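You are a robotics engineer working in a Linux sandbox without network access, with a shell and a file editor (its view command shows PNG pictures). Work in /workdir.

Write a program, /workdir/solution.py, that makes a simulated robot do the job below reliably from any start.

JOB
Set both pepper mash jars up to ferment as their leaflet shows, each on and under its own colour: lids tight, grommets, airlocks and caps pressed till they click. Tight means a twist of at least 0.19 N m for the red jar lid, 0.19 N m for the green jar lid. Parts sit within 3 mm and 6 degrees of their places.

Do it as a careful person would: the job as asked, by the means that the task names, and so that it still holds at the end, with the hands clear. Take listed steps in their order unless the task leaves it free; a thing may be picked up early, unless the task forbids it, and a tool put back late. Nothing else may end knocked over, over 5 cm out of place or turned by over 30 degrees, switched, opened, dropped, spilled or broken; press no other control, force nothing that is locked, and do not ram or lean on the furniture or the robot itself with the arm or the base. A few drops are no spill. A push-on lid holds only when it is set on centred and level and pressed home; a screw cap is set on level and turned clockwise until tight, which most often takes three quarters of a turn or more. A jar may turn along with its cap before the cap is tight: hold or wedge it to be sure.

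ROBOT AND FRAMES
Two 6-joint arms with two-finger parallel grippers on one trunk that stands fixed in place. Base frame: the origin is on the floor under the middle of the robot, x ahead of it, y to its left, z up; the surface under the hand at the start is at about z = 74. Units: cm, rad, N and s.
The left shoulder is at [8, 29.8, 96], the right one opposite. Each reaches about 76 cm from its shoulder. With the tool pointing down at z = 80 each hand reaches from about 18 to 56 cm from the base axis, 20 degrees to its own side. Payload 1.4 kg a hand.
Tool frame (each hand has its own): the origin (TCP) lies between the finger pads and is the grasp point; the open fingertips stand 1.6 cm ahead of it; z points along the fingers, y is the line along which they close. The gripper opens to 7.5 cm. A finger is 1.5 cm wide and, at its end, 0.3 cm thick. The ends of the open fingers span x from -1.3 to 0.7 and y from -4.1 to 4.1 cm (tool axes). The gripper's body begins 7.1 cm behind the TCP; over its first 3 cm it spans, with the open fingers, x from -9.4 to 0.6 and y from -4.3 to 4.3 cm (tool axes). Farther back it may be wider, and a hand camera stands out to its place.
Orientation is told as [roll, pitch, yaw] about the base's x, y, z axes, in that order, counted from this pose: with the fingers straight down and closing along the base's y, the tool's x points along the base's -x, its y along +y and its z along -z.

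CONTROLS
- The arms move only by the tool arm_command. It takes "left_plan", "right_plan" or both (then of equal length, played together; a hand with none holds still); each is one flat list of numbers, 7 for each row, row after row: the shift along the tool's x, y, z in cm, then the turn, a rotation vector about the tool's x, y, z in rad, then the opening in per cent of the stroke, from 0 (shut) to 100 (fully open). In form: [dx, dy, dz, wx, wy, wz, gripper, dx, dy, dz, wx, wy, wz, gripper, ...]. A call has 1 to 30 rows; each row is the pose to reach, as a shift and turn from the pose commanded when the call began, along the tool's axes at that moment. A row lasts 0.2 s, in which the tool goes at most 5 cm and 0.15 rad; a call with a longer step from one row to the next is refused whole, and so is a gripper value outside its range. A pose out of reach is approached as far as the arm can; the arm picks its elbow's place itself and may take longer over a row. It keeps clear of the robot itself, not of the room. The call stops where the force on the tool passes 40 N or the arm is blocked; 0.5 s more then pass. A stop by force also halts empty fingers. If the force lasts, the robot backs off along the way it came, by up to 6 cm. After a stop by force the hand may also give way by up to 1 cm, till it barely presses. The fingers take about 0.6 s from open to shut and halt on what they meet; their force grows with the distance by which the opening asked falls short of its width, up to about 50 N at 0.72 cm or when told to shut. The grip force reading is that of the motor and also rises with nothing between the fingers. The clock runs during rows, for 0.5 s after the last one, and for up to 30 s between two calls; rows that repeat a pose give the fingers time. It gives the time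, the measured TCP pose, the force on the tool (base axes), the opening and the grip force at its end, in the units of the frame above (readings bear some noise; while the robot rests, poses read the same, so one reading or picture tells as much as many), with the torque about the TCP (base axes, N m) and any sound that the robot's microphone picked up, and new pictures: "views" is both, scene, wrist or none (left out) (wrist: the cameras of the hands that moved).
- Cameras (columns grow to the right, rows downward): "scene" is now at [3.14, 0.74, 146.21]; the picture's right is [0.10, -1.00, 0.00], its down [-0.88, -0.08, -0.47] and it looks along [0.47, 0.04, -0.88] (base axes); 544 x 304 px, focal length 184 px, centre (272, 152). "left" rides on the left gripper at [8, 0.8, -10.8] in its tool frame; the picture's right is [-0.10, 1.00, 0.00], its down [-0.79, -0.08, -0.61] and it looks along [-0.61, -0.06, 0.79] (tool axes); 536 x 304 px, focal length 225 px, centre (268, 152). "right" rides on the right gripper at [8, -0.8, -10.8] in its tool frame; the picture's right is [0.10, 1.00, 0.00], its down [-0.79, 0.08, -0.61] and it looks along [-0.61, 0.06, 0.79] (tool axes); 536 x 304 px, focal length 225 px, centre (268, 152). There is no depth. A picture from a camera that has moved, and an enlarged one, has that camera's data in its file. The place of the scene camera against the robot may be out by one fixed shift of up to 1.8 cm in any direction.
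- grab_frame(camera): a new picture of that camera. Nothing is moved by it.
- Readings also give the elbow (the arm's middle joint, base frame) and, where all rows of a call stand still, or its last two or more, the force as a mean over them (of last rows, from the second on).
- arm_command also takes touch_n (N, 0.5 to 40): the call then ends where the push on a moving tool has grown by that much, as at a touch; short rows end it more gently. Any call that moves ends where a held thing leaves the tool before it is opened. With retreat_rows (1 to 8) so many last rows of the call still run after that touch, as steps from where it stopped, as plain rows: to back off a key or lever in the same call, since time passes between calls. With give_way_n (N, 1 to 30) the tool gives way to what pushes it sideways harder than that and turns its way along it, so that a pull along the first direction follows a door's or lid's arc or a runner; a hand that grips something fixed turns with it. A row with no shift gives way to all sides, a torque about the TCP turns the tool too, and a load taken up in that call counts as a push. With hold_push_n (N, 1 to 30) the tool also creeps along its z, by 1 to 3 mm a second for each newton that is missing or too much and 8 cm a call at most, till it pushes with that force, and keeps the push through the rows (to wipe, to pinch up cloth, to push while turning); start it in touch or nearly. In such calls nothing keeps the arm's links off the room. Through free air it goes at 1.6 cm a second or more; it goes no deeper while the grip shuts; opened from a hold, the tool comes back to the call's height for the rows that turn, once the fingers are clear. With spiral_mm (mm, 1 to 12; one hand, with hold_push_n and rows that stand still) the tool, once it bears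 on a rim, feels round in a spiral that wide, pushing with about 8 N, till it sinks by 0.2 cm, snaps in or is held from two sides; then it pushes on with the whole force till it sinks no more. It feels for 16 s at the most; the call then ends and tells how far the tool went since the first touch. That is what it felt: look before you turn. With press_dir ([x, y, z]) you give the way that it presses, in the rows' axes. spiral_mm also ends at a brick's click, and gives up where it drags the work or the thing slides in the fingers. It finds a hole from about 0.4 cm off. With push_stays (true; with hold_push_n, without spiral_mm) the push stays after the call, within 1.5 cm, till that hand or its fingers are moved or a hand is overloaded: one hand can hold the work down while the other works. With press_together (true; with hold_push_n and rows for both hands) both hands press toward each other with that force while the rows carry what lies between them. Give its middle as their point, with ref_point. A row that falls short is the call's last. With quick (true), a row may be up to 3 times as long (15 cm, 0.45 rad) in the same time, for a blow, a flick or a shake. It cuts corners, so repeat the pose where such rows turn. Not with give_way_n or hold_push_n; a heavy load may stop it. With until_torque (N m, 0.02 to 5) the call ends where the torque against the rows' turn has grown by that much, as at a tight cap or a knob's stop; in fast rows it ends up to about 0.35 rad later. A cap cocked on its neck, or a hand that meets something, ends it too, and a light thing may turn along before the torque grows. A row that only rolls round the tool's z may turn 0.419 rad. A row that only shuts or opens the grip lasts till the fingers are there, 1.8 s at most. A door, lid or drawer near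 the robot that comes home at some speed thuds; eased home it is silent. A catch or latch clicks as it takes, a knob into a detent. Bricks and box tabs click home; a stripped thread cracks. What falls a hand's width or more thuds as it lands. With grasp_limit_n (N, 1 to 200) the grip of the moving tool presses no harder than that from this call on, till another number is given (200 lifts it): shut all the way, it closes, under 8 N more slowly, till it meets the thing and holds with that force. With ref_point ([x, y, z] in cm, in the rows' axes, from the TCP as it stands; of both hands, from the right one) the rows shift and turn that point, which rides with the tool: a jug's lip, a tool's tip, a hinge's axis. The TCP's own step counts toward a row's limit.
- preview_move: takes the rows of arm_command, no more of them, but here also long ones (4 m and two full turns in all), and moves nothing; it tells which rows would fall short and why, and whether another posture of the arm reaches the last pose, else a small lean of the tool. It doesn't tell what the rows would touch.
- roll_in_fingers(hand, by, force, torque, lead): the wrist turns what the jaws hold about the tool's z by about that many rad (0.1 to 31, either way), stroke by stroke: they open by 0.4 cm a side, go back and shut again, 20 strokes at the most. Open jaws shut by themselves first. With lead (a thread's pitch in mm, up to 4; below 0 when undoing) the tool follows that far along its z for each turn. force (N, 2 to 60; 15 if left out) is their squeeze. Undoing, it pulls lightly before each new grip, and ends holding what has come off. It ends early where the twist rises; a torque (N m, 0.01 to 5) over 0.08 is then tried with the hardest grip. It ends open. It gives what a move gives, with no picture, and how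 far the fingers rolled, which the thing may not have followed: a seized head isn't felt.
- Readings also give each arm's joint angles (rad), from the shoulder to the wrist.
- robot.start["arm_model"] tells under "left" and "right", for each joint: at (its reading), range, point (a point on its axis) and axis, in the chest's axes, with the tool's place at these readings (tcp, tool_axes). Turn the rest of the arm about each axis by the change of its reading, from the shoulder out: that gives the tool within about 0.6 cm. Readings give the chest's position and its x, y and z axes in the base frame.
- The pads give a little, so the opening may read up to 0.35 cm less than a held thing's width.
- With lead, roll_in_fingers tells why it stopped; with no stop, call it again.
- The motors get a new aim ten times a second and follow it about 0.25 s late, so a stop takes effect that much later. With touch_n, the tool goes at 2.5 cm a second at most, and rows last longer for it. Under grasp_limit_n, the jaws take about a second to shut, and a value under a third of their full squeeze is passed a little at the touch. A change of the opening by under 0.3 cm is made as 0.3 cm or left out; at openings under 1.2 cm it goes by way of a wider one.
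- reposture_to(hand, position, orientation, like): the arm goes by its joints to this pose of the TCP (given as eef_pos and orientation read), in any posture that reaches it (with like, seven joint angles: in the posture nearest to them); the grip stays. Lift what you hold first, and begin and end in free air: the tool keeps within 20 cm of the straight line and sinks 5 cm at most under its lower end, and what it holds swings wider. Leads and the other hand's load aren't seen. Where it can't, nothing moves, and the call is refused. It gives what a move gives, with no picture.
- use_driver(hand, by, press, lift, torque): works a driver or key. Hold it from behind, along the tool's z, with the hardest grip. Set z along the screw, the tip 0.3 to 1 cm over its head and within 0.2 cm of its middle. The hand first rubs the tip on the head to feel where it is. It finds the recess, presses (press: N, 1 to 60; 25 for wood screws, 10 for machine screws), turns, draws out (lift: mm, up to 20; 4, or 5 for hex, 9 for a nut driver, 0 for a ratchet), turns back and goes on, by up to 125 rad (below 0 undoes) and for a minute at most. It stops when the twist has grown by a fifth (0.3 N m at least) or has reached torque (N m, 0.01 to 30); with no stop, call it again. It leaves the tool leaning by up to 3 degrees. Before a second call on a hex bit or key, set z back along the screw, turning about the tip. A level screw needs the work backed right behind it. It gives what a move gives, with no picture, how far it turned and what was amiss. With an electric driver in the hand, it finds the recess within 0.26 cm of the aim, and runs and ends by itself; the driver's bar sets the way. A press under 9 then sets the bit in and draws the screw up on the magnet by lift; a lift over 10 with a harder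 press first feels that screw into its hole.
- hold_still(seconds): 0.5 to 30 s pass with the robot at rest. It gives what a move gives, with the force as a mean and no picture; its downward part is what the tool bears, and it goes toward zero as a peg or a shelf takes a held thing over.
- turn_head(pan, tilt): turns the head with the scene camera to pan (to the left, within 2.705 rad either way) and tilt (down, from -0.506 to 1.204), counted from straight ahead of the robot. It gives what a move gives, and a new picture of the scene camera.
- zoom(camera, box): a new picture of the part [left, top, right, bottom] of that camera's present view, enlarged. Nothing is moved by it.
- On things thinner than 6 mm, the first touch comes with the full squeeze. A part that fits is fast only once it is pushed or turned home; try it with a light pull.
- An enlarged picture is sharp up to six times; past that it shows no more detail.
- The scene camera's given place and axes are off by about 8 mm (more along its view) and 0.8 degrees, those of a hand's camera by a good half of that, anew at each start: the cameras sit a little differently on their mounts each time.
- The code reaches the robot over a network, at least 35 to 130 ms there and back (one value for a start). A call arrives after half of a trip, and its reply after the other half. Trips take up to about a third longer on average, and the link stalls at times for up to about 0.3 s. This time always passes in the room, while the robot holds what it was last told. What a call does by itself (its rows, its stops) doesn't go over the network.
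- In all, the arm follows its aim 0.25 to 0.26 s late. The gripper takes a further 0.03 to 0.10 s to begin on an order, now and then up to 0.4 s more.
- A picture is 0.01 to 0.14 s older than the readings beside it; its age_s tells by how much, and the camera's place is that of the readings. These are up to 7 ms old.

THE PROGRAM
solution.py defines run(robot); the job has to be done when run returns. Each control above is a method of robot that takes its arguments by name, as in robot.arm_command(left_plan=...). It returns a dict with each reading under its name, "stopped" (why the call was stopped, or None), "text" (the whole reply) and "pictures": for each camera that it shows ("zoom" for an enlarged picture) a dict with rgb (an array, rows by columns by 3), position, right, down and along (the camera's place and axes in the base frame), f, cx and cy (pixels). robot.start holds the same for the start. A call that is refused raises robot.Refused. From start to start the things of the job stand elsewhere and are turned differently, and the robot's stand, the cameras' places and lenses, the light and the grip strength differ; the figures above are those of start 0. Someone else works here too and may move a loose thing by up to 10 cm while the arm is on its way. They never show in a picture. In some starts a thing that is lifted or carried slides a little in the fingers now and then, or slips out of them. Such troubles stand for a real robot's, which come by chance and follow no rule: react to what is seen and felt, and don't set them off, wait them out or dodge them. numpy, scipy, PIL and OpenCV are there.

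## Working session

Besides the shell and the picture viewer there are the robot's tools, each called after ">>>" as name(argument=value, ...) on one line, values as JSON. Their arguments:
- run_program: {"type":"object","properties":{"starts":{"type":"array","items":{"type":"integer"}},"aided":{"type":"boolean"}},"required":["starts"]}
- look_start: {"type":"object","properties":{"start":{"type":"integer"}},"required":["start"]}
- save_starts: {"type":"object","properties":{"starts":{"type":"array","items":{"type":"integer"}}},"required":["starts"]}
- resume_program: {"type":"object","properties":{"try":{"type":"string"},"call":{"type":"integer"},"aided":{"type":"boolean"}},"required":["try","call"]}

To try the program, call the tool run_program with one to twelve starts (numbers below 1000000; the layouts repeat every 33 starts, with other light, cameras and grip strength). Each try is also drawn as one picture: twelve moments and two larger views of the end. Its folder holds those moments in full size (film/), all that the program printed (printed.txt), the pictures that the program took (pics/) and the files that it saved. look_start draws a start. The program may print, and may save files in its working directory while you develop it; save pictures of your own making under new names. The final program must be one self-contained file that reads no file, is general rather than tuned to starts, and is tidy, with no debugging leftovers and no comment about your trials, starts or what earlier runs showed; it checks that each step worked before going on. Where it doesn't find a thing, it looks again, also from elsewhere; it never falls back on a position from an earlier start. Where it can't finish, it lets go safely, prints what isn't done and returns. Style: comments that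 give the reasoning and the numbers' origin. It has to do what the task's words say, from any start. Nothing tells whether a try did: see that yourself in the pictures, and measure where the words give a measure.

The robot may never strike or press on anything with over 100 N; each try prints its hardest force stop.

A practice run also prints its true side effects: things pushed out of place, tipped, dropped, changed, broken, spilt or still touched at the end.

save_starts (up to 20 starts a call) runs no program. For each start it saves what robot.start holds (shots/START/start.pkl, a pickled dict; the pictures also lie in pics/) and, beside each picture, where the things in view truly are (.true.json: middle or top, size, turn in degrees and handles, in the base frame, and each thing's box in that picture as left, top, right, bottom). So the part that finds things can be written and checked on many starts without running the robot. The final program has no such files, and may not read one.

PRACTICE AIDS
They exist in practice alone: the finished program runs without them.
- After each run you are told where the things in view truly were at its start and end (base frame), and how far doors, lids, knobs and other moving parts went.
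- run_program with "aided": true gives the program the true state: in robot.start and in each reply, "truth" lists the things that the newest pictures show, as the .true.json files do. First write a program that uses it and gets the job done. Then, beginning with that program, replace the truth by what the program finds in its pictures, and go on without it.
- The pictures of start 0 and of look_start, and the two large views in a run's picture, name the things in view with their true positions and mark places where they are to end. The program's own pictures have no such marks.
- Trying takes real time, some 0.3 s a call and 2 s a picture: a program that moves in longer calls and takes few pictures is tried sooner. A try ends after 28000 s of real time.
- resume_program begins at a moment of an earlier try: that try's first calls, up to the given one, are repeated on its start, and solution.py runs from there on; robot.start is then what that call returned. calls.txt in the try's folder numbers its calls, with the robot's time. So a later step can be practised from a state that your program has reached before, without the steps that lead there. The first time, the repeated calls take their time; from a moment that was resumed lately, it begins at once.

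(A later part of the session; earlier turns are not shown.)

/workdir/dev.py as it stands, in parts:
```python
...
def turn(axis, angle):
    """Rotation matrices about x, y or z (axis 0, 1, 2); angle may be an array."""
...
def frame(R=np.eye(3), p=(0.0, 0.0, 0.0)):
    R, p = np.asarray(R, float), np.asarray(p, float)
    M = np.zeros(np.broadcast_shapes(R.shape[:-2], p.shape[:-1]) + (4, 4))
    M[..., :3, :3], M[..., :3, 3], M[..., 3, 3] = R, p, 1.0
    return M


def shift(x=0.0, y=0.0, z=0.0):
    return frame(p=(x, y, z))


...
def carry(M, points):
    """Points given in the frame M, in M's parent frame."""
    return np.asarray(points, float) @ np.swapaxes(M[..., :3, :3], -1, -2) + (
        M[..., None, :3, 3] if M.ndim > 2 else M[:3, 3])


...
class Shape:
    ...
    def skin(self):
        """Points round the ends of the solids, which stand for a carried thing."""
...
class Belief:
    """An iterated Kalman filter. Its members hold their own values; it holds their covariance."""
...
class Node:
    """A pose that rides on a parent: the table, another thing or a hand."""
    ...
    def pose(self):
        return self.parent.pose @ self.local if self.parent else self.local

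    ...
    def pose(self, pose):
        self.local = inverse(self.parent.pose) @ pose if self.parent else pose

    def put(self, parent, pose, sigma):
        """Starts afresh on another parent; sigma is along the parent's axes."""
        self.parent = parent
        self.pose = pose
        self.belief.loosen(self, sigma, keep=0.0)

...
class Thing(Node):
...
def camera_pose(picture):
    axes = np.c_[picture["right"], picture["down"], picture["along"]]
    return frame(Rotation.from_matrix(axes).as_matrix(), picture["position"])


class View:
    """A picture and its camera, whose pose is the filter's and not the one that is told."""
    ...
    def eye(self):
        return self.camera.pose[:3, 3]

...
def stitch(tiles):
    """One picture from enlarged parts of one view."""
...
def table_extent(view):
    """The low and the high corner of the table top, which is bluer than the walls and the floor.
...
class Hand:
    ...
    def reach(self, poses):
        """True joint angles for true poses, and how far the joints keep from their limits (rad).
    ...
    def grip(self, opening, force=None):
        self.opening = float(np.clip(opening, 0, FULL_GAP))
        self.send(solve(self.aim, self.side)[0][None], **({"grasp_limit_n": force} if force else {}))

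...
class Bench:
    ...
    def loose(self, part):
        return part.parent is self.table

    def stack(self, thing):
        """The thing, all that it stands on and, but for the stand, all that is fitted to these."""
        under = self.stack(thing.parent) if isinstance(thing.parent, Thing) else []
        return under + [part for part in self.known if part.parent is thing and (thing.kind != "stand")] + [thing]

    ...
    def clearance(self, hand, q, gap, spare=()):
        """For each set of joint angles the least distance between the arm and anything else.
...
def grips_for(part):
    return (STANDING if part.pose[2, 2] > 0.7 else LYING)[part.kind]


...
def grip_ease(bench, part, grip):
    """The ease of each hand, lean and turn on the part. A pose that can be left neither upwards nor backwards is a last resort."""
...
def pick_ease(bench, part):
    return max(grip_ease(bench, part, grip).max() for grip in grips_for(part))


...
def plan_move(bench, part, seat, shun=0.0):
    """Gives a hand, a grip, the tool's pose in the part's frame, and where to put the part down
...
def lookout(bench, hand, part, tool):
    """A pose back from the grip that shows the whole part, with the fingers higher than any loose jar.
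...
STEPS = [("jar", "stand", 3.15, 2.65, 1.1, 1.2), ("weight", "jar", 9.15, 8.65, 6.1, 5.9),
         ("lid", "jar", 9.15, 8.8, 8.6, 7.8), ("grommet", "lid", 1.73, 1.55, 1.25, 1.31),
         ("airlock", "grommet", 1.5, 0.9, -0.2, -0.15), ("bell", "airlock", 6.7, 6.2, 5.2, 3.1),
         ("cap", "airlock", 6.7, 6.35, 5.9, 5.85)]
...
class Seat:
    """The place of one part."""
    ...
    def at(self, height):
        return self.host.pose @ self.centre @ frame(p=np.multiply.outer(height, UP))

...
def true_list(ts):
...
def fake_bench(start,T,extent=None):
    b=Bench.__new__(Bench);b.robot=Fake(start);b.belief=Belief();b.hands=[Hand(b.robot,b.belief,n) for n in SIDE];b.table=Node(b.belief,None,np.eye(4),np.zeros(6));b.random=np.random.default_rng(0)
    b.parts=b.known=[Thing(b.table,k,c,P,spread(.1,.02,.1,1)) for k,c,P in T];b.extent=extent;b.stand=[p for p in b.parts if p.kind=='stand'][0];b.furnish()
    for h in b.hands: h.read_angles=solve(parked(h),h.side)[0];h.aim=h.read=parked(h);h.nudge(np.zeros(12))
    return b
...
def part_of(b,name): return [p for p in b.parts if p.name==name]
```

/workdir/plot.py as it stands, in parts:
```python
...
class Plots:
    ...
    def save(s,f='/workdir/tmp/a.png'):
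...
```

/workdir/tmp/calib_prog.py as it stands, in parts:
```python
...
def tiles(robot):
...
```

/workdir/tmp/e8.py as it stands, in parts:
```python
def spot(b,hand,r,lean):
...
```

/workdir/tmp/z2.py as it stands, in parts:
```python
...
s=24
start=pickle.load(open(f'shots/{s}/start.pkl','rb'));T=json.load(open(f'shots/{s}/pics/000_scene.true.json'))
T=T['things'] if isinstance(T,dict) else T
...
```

View /workdir/tmp/a.png

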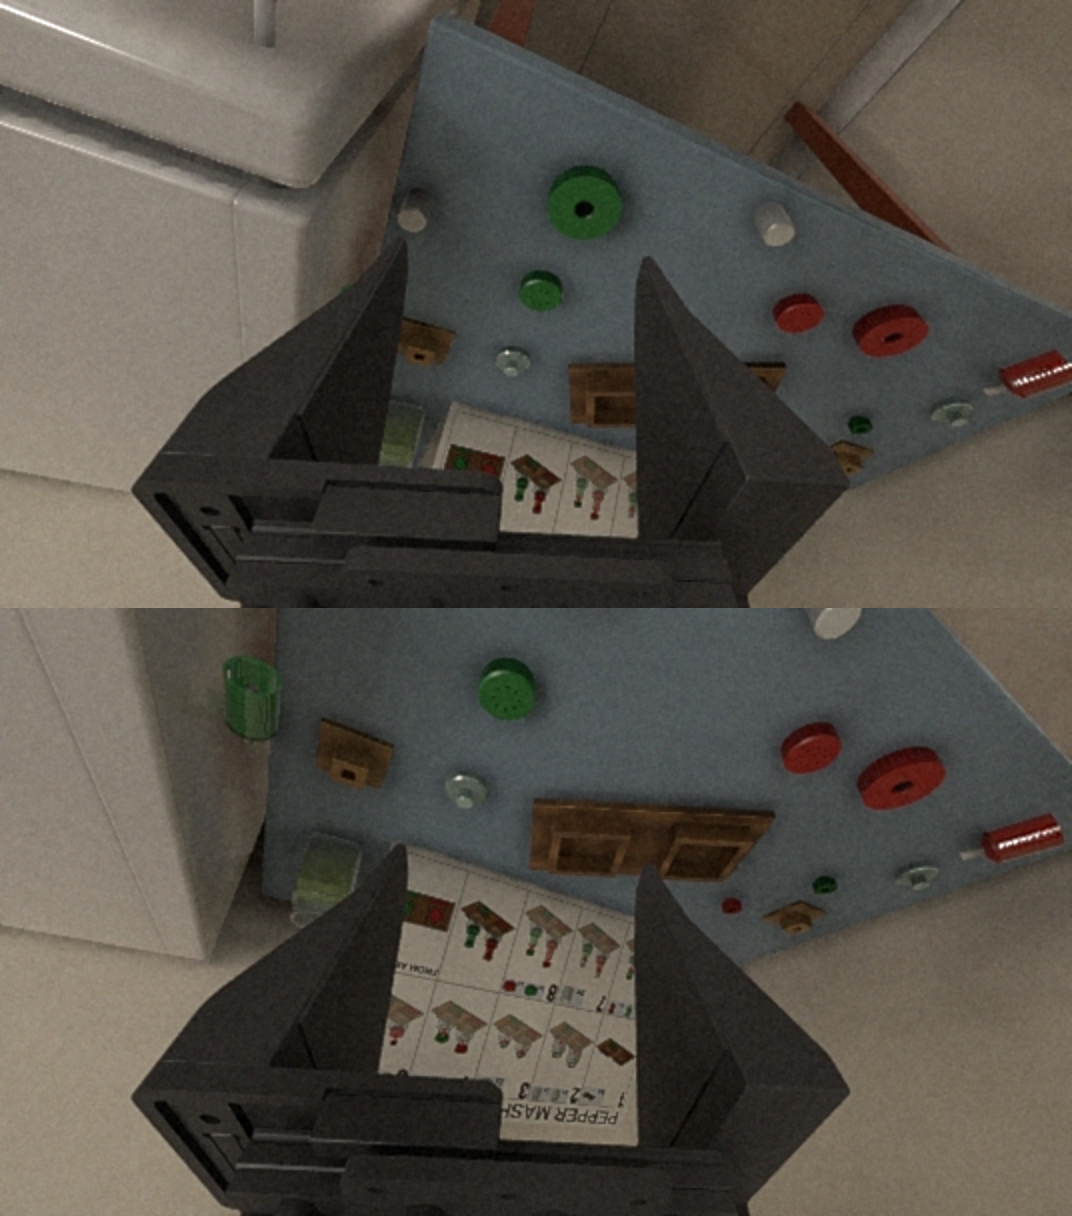

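```bash
cd /workdir; cat > tmp/f27.py <<'E'
from dev import *
import json,sys,glob
def pic(run,name):
    d=json.load(open(f'runs/{run}/pics/{name}.json'));d['rgb']=np.array(Image.open(f'runs/{run}/pics/{name}.png').convert('RGB'));return d
def true_all(s):
    out={}
    for c in ('scene','left','right'):
        for t in json.load(open(f'shots/{s}/pics/000_{c}.true.json'))['things']: out[(t['name'],round(t['centre'][0]),round(t['centre'][1]))]=t
    return list(out.values())
if __name__=='__main__':
  for s in (27,29):
    run='045_start%d'%s
    names=sorted(glob.glob(f'runs/{run}/pics/0*_zoom.png'));tiles=[]
    for i in range(5,20):
        if os.path.exists(f'runs/{run}/pics/%03d_zoom.png'%i): tiles.append(pic(run,'%03d_zoom'%i))
        else: break
    st=stitch(tiles);B=Belief();cam=Node(B,None,camera_pose(st),np.zeros(6));v=View(st,cam)
    print(s,table_extent(v))
    if s==27: Image.fromarray(st['rgb']).save('tmp/a.png')
    for t in true_all(s): print('  ',t['name'],t['centre'],t['yaw'],t['tilt'])
E
./py tmp/f27.py
```

```text
27 [[ 30.75 -25.5 ]
 [ 94.    47.75]]
   jar stand [50.5, 12.8, 75.6] 91.0 0
   red mash jar [61.6, 18.2, 78.6] -19.0 0
   glass weight [40.2, 39.6, 75.1] 91.0 0
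   white airlock bell [47.5, 29.9, 75.5] -95.0 0
   green mash jar [37.4, 3.5, 78.6] 104.0 0
   glass weight [39.4, -15.1, 75.1] -168.0 0
   white airlock bell [52.6, -12.2, 75.5] 45.0 0
   red jar lid [35.8, 24.1, 74.9] -95.0 0
   red grommet [38.7, 16.9, 74.8] 54.0 0
   red airlock cap [61.4, 29.5, 74.8] 171.0 0
   green jar lid [47.7, -20.0, 74.9] 112.0 0
   green grommet [37.0, 30.4, 74.8] 91.0 0
   green airlock [38.5, -6.8, 75.7] 61.0 90
   green airlock cap [60.3, -3.0, 74.8] -1.0 0
   airlock rack [59.0, -18.5, 75.2] -90.0 0
   airlock rack [59.0, 38.5, 75.2] -91.0 0
29 [[ 33. -18.]
 [ 99.  57.]]
   jar stand [57.1, 14.8, 75.6] 117.0 0
   red mash jar [76.5, 43.8, 78.6] 139.0 0
   glass weight [45.3, 44.9, 75.1] 30.0 0
   white airlock bell [33.5, 8.1, 75.5] -177.0 0
   glass weight [59.3, -3.9, 75.1] 91.0 0
   white airlock bell [44.0, -17.8, 75.5] -155.0 0
   red jar lid [38.7, 26.9, 74.9] -15.0 0
   red grommet [61.0, 33.4, 74.8] -43.0 0
   red airlock [37.5, 43.6, 75.7] -17.0 90
   red airlock cap [40.6, 17.7, 74.8] -145.0 0
   green jar lid [38.2, -5.9, 74.9] 135.0 0
   green grommet [51.8, 38.1, 74.8] 154.0 0
   green airlock [59.1, -20.8, 75.5] -90.0 90
   green airlock cap [48.4, -5.2, 74.8] 112.0 0
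   airlock rack [61.0, -13.5, 75.2] -88.0 0
```

View /workdir/tmp/a.png

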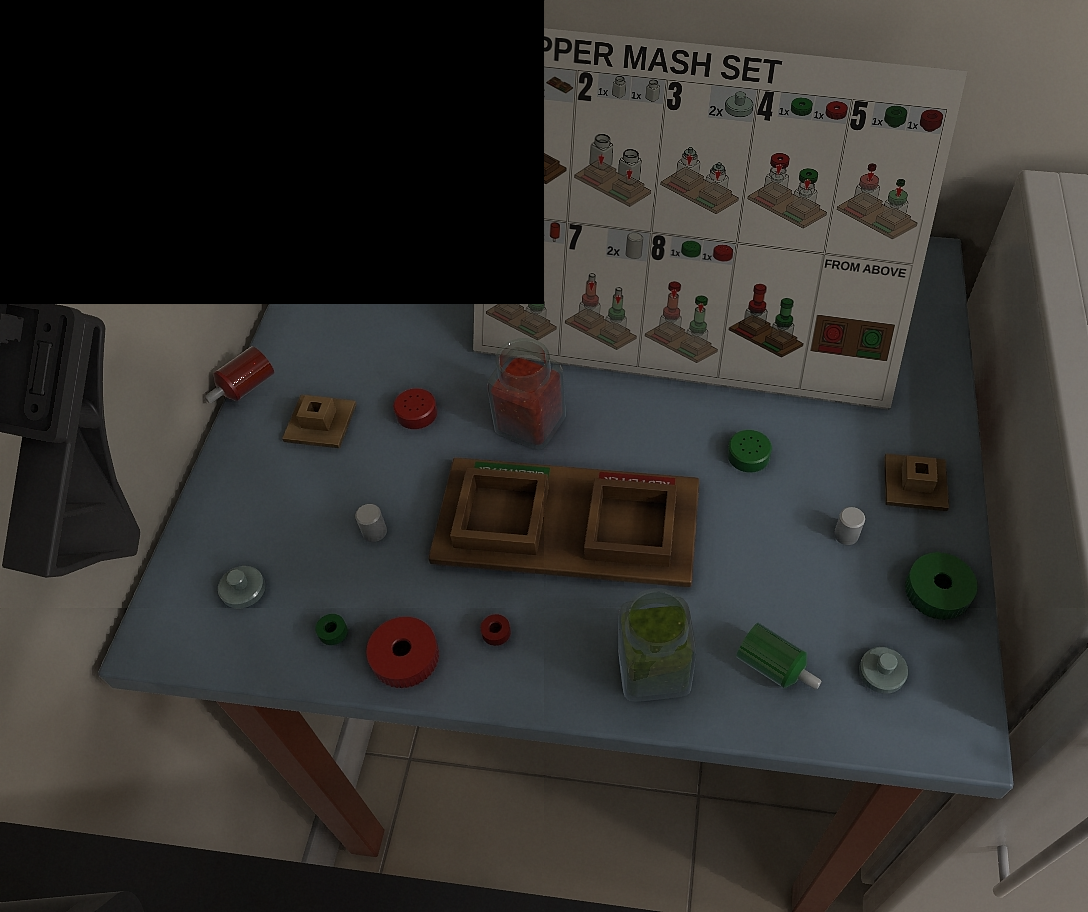

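```bash
cd /workdir; cat > tmp/g27.py <<'E'
from dev import *
import sys
sys.path.insert(0,'tmp')
from f27 import true_all
def setup(s,extent,extra=()):
    T=true_list([t for t in true_all(s)+list(extra)])
    start=pickle.load(open(f'shots/{s}/start.pkl','rb'))
    b=fake_bench(start,T,np.array(extent,float))
    seats={}
    for kind,host,*h in STEPS:
        for c in ('red','green'):
            seats[kind,c]=Seat(c,seats.get((host,c),b.stand),kind,*h)
    for (kind,c),seat in seats.items():
        if kind in ('jar','weight','lid','grommet'):
            P=[p for p in b.parts if p.kind==kind and p.colour in (c,None) and b.loose(p)]
            if not P:
                P=[Thing(b.table,kind,c,np.eye(4),np.zeros(6))];b.known.append(P[0])
            p=P[0];seat.part=p;p.put(seat.host,seat.at(seat.home),np.zeros(6));seat.done=True
    return b,seats
def trial(b,seat,part,shun=0):
    try: hand,grip,hold,spot=plan_move(b,part,seat,shun)
    except Trouble as e: print(e);return
    tool=part.pose@hold
    print('plan',hand.name,np.array(plan_move.last),'spot',None if spot is None else spot[:3,3],'tool z',tool[:3,2],'y',tool[:3,1])
    hand.opening=grip.opening
    lo=lookout(b,hand,part,tool);spare=[b.top]+b.stack(part)
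    for name,P,sp in (('lookout',lo,()),('0.7',shift(z=.7)@tool,spare),('tool',tool,spare)):
        q,m=hand.reach(P[None]);print('   ',name,P[:3,3],'margin',m,'room',b.clearance(hand,q,grip.opening,sp),'room(gap 7.5)',b.clearance(hand,q,7.5,sp))
if __name__=='__main__':
    for left in (48.0,48.5,49,49.5,50):
        b,seats=setup(27,[(30.75,left-73.5),(94,left)],[dict(name='red airlock',centre=[61.9,47.6,75.7],yaw=-121,tilt=90,foot_top_z=[74,77.4])])
        part=part_of(b,'red airlock')[0];print(left,part.pose[:3,2],carry(part.pose,part.shape.skin())[:,1].max(),pick_ease(b,part))
        trial(b,seats['airlock','red'],part)
    for right in (-19.4,-19.9,-20.4):
        b,seats=setup(29,[(32,right),(95.3,right+73.7)])
        part=part_of(b,'green airlock')[0]
        for d in (1,-1):
            part.pose=frame(turn(1,d*np.pi/2),part.middle-turn(1,d*np.pi/2)@part.shape.middle)
            print(right,part.pose[:3,2],[grip_ease(b,part,g).max().round(2) for g in grips_for(part)])
            trial(b,seats['airlock','green'],part)
E
./py tmp/g27.py; grep -n "airlock" runs/045_start27/printed.txt | head -2; ls runs/045_start27/pics | tail -80 | grep png | tr '\n' ' '
```

```text
48.0 [0.52 0.86 0.  ] 51.34192480395007 0.7159177490776965
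plan left [  0.76 135.     2.     1.  ] spot [ 41.85 -13.82  75.69] tool z [ 0.24  0.68 -0.69] y [-0.84  0.5   0.21]
    lookout [58.68 39.84 87.53] margin [0.38] room [4.] room(gap 7.5) [4.]
    0.7 [60.35 44.61 77.38] margin [0.41] room [1.54] room(gap 7.5) [0.32]
    tool [60.35 44.61 76.68] margin [0.42] room [1.54] room(gap 7.5) [0.32]
48.5 [0.52 0.86 0.  ] 51.34192480395007 0.7181621214692054
plan left [  0.76 135.     2.     1.  ] spot [ 41.85 -13.32  75.69] tool z [ 0.24  0.68 -0.69] y [-0.84  0.5   0.21]
    lookout [58.68 39.84 87.53] margin [0.38] room [4.] room(gap 7.5) [4.]
    0.7 [60.35 44.61 77.38] margin [0.41] room [2.04] room(gap 7.5) [0.82]
    tool [60.35 44.61 76.68] margin [0.42] room [1.66] room(gap 7.5) [0.82]
49 [0.52 0.86 0.  ] 51.34192480395007 0.760498837035114
plan left [  0.8 135.    2.    1. ] spot [35.08  8.4  75.69] tool z [ 0.36  0.61 -0.71] y [-0.86  0.52  0.  ]
    lookout [57.62 40.48 87.66] margin [0.9] room [4.] room(gap 7.5) [4.]
    0.7 [60.17 44.72 77.41] margin [0.81] room [1.29] room(gap 7.5) [0.04]
    tool [60.17 44.72 76.71] margin [0.81] room [1.29] room(gap 7.5) [0.04]
49.5 [0.52 0.86 0.  ] 51.34192480395007 0.8878926810036163
plan left [  0.89 135.     2.     1.  ] spot [35.08  8.9  75.69] tool z [ 0.36  0.61 -0.71] y [-0.86  0.52  0.  ]
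    lookout [57.62 40.48 87.66] margin [0.9] room [4.] room(gap 7.5) [4.]
    0.7 [60.17 44.72 77.41] margin [0.81] room [1.79] room(gap 7.5) [0.54]
    tool [60.17 44.72 76.71] margin [0.81] room [1.79] room(gap 7.5) [0.54]
50 [0.52 0.86 0.  ] 51.34192480395007 0.8949412446566288
plan left [  0.89 130.     2.     1.  ] spot [35.08  9.4  75.69] tool z [ 0.33  0.55 -0.77] y [-0.86  0.52  0.  ]
    lookout [57.9  40.94 86.12] margin [0.76] room [4.] room(gap 7.5) [4.]
    0.7 [60.21 44.79 77.46] margin [0.65] room [1.46] room(gap 7.5) [0.21]
    tool [60.21 44.79 76.76] margin [0.66] room [1.46] room(gap 7.5) [0.21]
-19.4 [1. 0. 0.] [np.float64(-1.0), np.float64(-0.73), np.float64(-0.05), np.float64(-0.01)]
the green airlock is out of reach
-19.4 [-1.  0.  0.] [np.float64(-1.0), np.float64(-0.72), np.float64(-0.03), np.float64(-0.05)]
the green airlock is out of reach
-19.9 [1. 0. 0.] [np.float64(-1.0), np.float64(-0.73), np.float64(-0.05), np.float64(-0.01)]
the green airlock is out of reach
-19.9 [-1.  0.  0.] [np.float64(-1.0), np.float64(-0.72), np.float64(-0.03), np.float64(-0.05)]
the green airlock is out of reach
-20.4 [1. 0. 0.] [np.float64(-1.0), np.float64(-0.73), np.float64(0.16), np.float64(-0.01)]
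plan right [  0.32 125.     2.     1.  ] spot [36.33 22.7  75.69] tool z [ 0.57 -0.33 -0.75] y [ 0.    0.91 -0.41]
    lookout [ 50.18 -17.02  85.98] margin [0.94] room [3.73] room(gap 7.5) [1.51]
    0.7 [ 55.91 -20.36  77.2 ] margin [0.99] room [0.4] room(gap 7.5) [-1.82]
    tool [ 55.91 -20.36  76.5 ] margin [0.99] room [0.4] room(gap 7.5) [-1.82]
-20.4 [-1.  0.  0.] [np.float64(-1.0), np.float64(-0.72), np.float64(0.16), np.float64(-0.05)]
plan right [  0.33 -60.     2.     1.  ] spot [39.68  4.5  75.69] tool z [ 0.5  -0.35 -0.79] y [-0.    0.91 -0.41]
    lookout [ 54.8  -15.77  86.81] margin [0.6] room [4.] room(gap 7.5) [2.76]
    0.7 [ 61.3  -20.35  77.22] margin [0.36] room [0.4] room(gap 7.5) [-1.82]
    tool [ 61.3  -20.35  76.52] margin [0.37] room [0.4] room(gap 7.5) [-1.82]
1:red airlock: no room for the left hand
2:red airlock: no room for the left hand
794_zoom.png 795_zoom.png 804_zoom.png 805_zoom.png 807_zoom.png 808_zoom.png 809_left.png 811_zoom.png 812_zoom.png 814_zoom.png 815_zoom.png 817_zoom.png 818_zoom.png 828_zoom.png 829_zoom.png 831_zoom.png 832_zoom.png 833_left.png 835_zoom.png 836_zoom.png 837_zoom.png 838_zoom.png 849_zoom.png 850_zoom.png 852_zoom.png 853_zoom.png 854_left.png 856_zoom.png 857_zoom.png 862_zoom.png 863_zoom.png 864_left.png 872_zoom.png 873_zoom.png 876_zoom.png 877_zoom.png 878_zoom.png 879_zoom.png 880_zoom.png 881_zoom.png 
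```

```bash
cd /workdir; cat > tmp/g27b.py <<'E'
from g27 import *
for left in (48.4,48.8,49.2,49.6,50):
    b,seats=setup(27,[(30.75,left-73.5),(94,left)],[dict(name='red airlock',centre=[61.9,47.6,75.7],yaw=-31+180,tilt=90,foot_top_z=[74,77.4])])
    part=part_of(b,'red airlock')[0];print(left,part.pose[:3,2],carry(part.pose,part.shape.skin())[:,1].max(),[float(grip_ease(b,part,g).max().round(2)) for g in grips_for(part)])
    trial(b,seats['airlock','red'],part)
E
cp tmp/g27.py tmp/f27.py . ; ./py tmp/g27b.py; rm g27.py f27.py; cat py; grep -n "" runs/045_start27/calls.txt | sed -n '1,3p'; python3 - <<'E'
import json,glob
for f in sorted(glob.glob('/workdir/runs/045_start27/pics/*_left.json')):
    d=json.load(open(f))
    if d['position'][1]>30 and d['position'][0]>45: print(f[-13:],d['position'],d['along'])
E
```

```text
48.4 [ 0.86 -0.52  0.  ] 49.71110283626464 [-0.61, -0.07, -0.0, -0.0]
the red airlock is out of reach
48.8 [ 0.86 -0.52  0.  ] 49.71110283626464 [-0.61, -0.07, -0.0, -0.0]
the red airlock is out of reach
49.2 [ 0.86 -0.52  0.  ] 49.71110283626464 [-0.61, -0.07, -0.0, -0.0]
the red airlock is out of reach
49.6 [ 0.86 -0.52  0.  ] 49.71110283626464 [-0.61, -0.07, -0.0, -0.0]
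the red airlock is out of reach
50 [ 0.86 -0.52  0.  ] 49.71110283626464 [-0.61, -0.07, -0.0, -0.0]
the red airlock is out of reach
#!/bin/bash
PYTHONPATH=/workdir:$PYTHONPATH OMP_NUM_THREADS=1 OPENBLAS_NUM_THREADS=1 exec python3 "$@"
1:1 2.2 s arm_command
2:2 4.8 s arm_command
3:3 6.0 s turn_head
```

```bash
cd /workdir; grep -v "arm_command$\|zoom$\|grab_frame$" runs/045_start29/calls.txt | head; grep -n "left the tool" runs/0[234]*/printed.txt | cut -c1-120; grep -l "left the tool" runs/0[234]*/log.txt | head -30; python3 - <<'E'
import json,glob
fs=sorted(glob.glob('/workdir/runs/045_start29/pics/*.json'),key=lambda f:int(f.split('/')[-1].split('_')[0]))
prev=None
for f in fs:
    d=json.load(open(f));n=int(f.split('/')[-1].split('_')[0])
    if d['position'][2]>140 and (prev is None or n>prev+1): print('scene',n)
    if d['position'][2]>140: prev=n
E
```

```text
3 6.8 s turn_head
75 93.6 s reposture_to
473 539.2 s reposture_to
882 1020.8 s reposture_to
903 1051.6 s reposture_to
933 1087.2 s reposture_to
1220 1392.7 s reposture_to
runs/021_start4/printed.txt:1:green grommet: stopped in row 7 (left hand): the held thing left the tool; the commanded p
runs/025_start10/printed.txt:2:red jar: stopped in row 4 (left hand): the held thing left the tool; the commanded pose i
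runs/025_start10/printed.txt:8:While backing off: stopped in row 16 (right hand): the held thing left the tool; the comm
runs/025_start9/printed.txt:20:green lid: stopped in row 1 (right hand): the held thing left the tool; the commanded pos
runs/030_start74/printed.txt:1:green jar: stopped in row 4 (left hand): the held thing left the tool; the commanded pose
runs/045_start29/printed.txt:1:red jar: stopped in row 4 (left hand): the held thing left the tool; the commanded pose i
runs/045_start29/printed.txt:3:red grommet: stopped in row 17 (left hand): the held thing left the tool; the commanded p
runs/021_start4/log.txt
runs/025_start10/log.txt
runs/025_start9/log.txt
runs/030_start74/log.txt
scene 0
scene 4
scene 95
scene 304
scene 942
scene 962
scene 980
scene 999
scene 1018
scene 1036
scene 1235
scene 1253
scene 1272
scene 1291
scene 1309
scene 1328
scene 1346
```

```bash
cd /workdir; ls runs/045_start29/pics/9[0-4]*.png | tr '\n' ' '; sed -n '895,910p' runs/045_start29/calls.txt; grep -B12 -A6 "left the tool" runs/021_start4/log.txt | head -50; python3 - <<'E'
import glob
from PIL import Image
fs=[f for f in sorted(glob.glob('/workdir/runs/045_start29/pics/9[0-4]*.png')) if 915<int(f.split('/')[-1][:3])<948][-16:]
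o=Image.new('RGB',(4*400,4*230))
for k,f in enumerate(fs): o.paste(Image.open(f).convert('RGB').resize((400,228)),(400*(k%4),230*(k//4)))
o.save('/workdir/tmp/a.png');print([f.split('/')[-1] for f in fs])
E
```

```text
runs/045_start29/pics/910_zoom.png runs/045_start29/pics/911_zoom.png runs/045_start29/pics/913_zoom.png runs/045_start29/pics/914_zoom.png runs/045_start29/pics/915_left.png runs/045_start29/pics/917_zoom.png runs/045_start29/pics/918_zoom.png runs/045_start29/pics/919_zoom.png runs/045_start29/pics/920_zoom.png runs/045_start29/pics/934_zoom.png runs/045_start29/pics/935_zoom.png runs/045_start29/pics/942_zoom.png runs/045_start29/pics/943_zoom.png runs/045_start29/pics/944_zoom.png runs/045_start29/pics/945_zoom.png runs/045_start29/pics/947_left.png runs/045_start29/pics/949_left.png 895 1038.0 s arm_command
896 1038.1 s grab_frame
897 1042.8 s arm_command
898 1045.4 s arm_command
899 1045.5 s grab_frame
900 1047.6 s arm_command
901 1047.7 s grab_frame
902 1050.8 s arm_command
903 1051.6 s reposture_to
904 1051.7 s grab_frame
905 1054.4 s arm_command
906 1054.5 s zoom
907 1054.6 s zoom
908 1054.8 s zoom
909 1054.9 s zoom
910 1058.3 s arm_command
  look t494 est [ 0.01 -0.05] z 1.39 tilt 1.0 | true [ 0.  -0.1] z 1.30 tilt 0/0 #68 met 0.83 0.89
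  sunk(aim 3, 2) True t499 est [ 0.01 -0.05] z 1.50 tilt 1.0  
    push 8 z 1.19
    push 17 z 1.23
   [508] heard snap
    push 22 z 1.08
  look t510 est [-0.06  0.02] z 1.33 tilt 0.6 | true [0. 0.] z 1.20 tilt 0/0 #69 met 0.82 0.94
== green grommet t510 call 444
  pick green grommet [35.24  2.24 74.65] left [ 0.99 30.    1.    0.99] w 2.38 #69
    picked gap 1.95 hold err [-0.04  0.05  0.08 -1.1   0.1   0.07] t522
  at seat left lean 31 gap 1.95 stroke 0 r 58
   [524] heard thud
   [524] STOP stopped in row 7 (left hand): the held thing left the tool; the commanded pose is now the measured one
TROUBLE stopped in row 7 (left hand): the held thing left the tool; the commanded pose is now the measured one #72 call 457 ['bring', 'travel', 'follow', 'move', 'send', 'send']
survey #74 t530 missing []
== green grommet t530 call 466
  pick green grommet [34.71  2.51 74.75] left [ 1.35 30.    1.    1.  ] w 2.38 #74
    picked gap 1.89 hold err [ 0.04  0.    0.06 -0.88  0.02 -0.13] t546
  at seat left lean 31 gap 1.89 stroke 0 r 58
  look t551 est [-0.25  0.2 ] z 3.00 tilt 1.0 | true [-0.2  0.1] z 2.90 tilt 1/0 #78 met 0.94 0.88
['917_zoom.png', '918_zoom.png', '919_zoom.png', '920_zoom.png', '934_zoom.png', '935_zoom.png', '942_zoom.png', '943_zoom.png', '944_zoom.png', '945_zoom.png', '947_left.png']
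```

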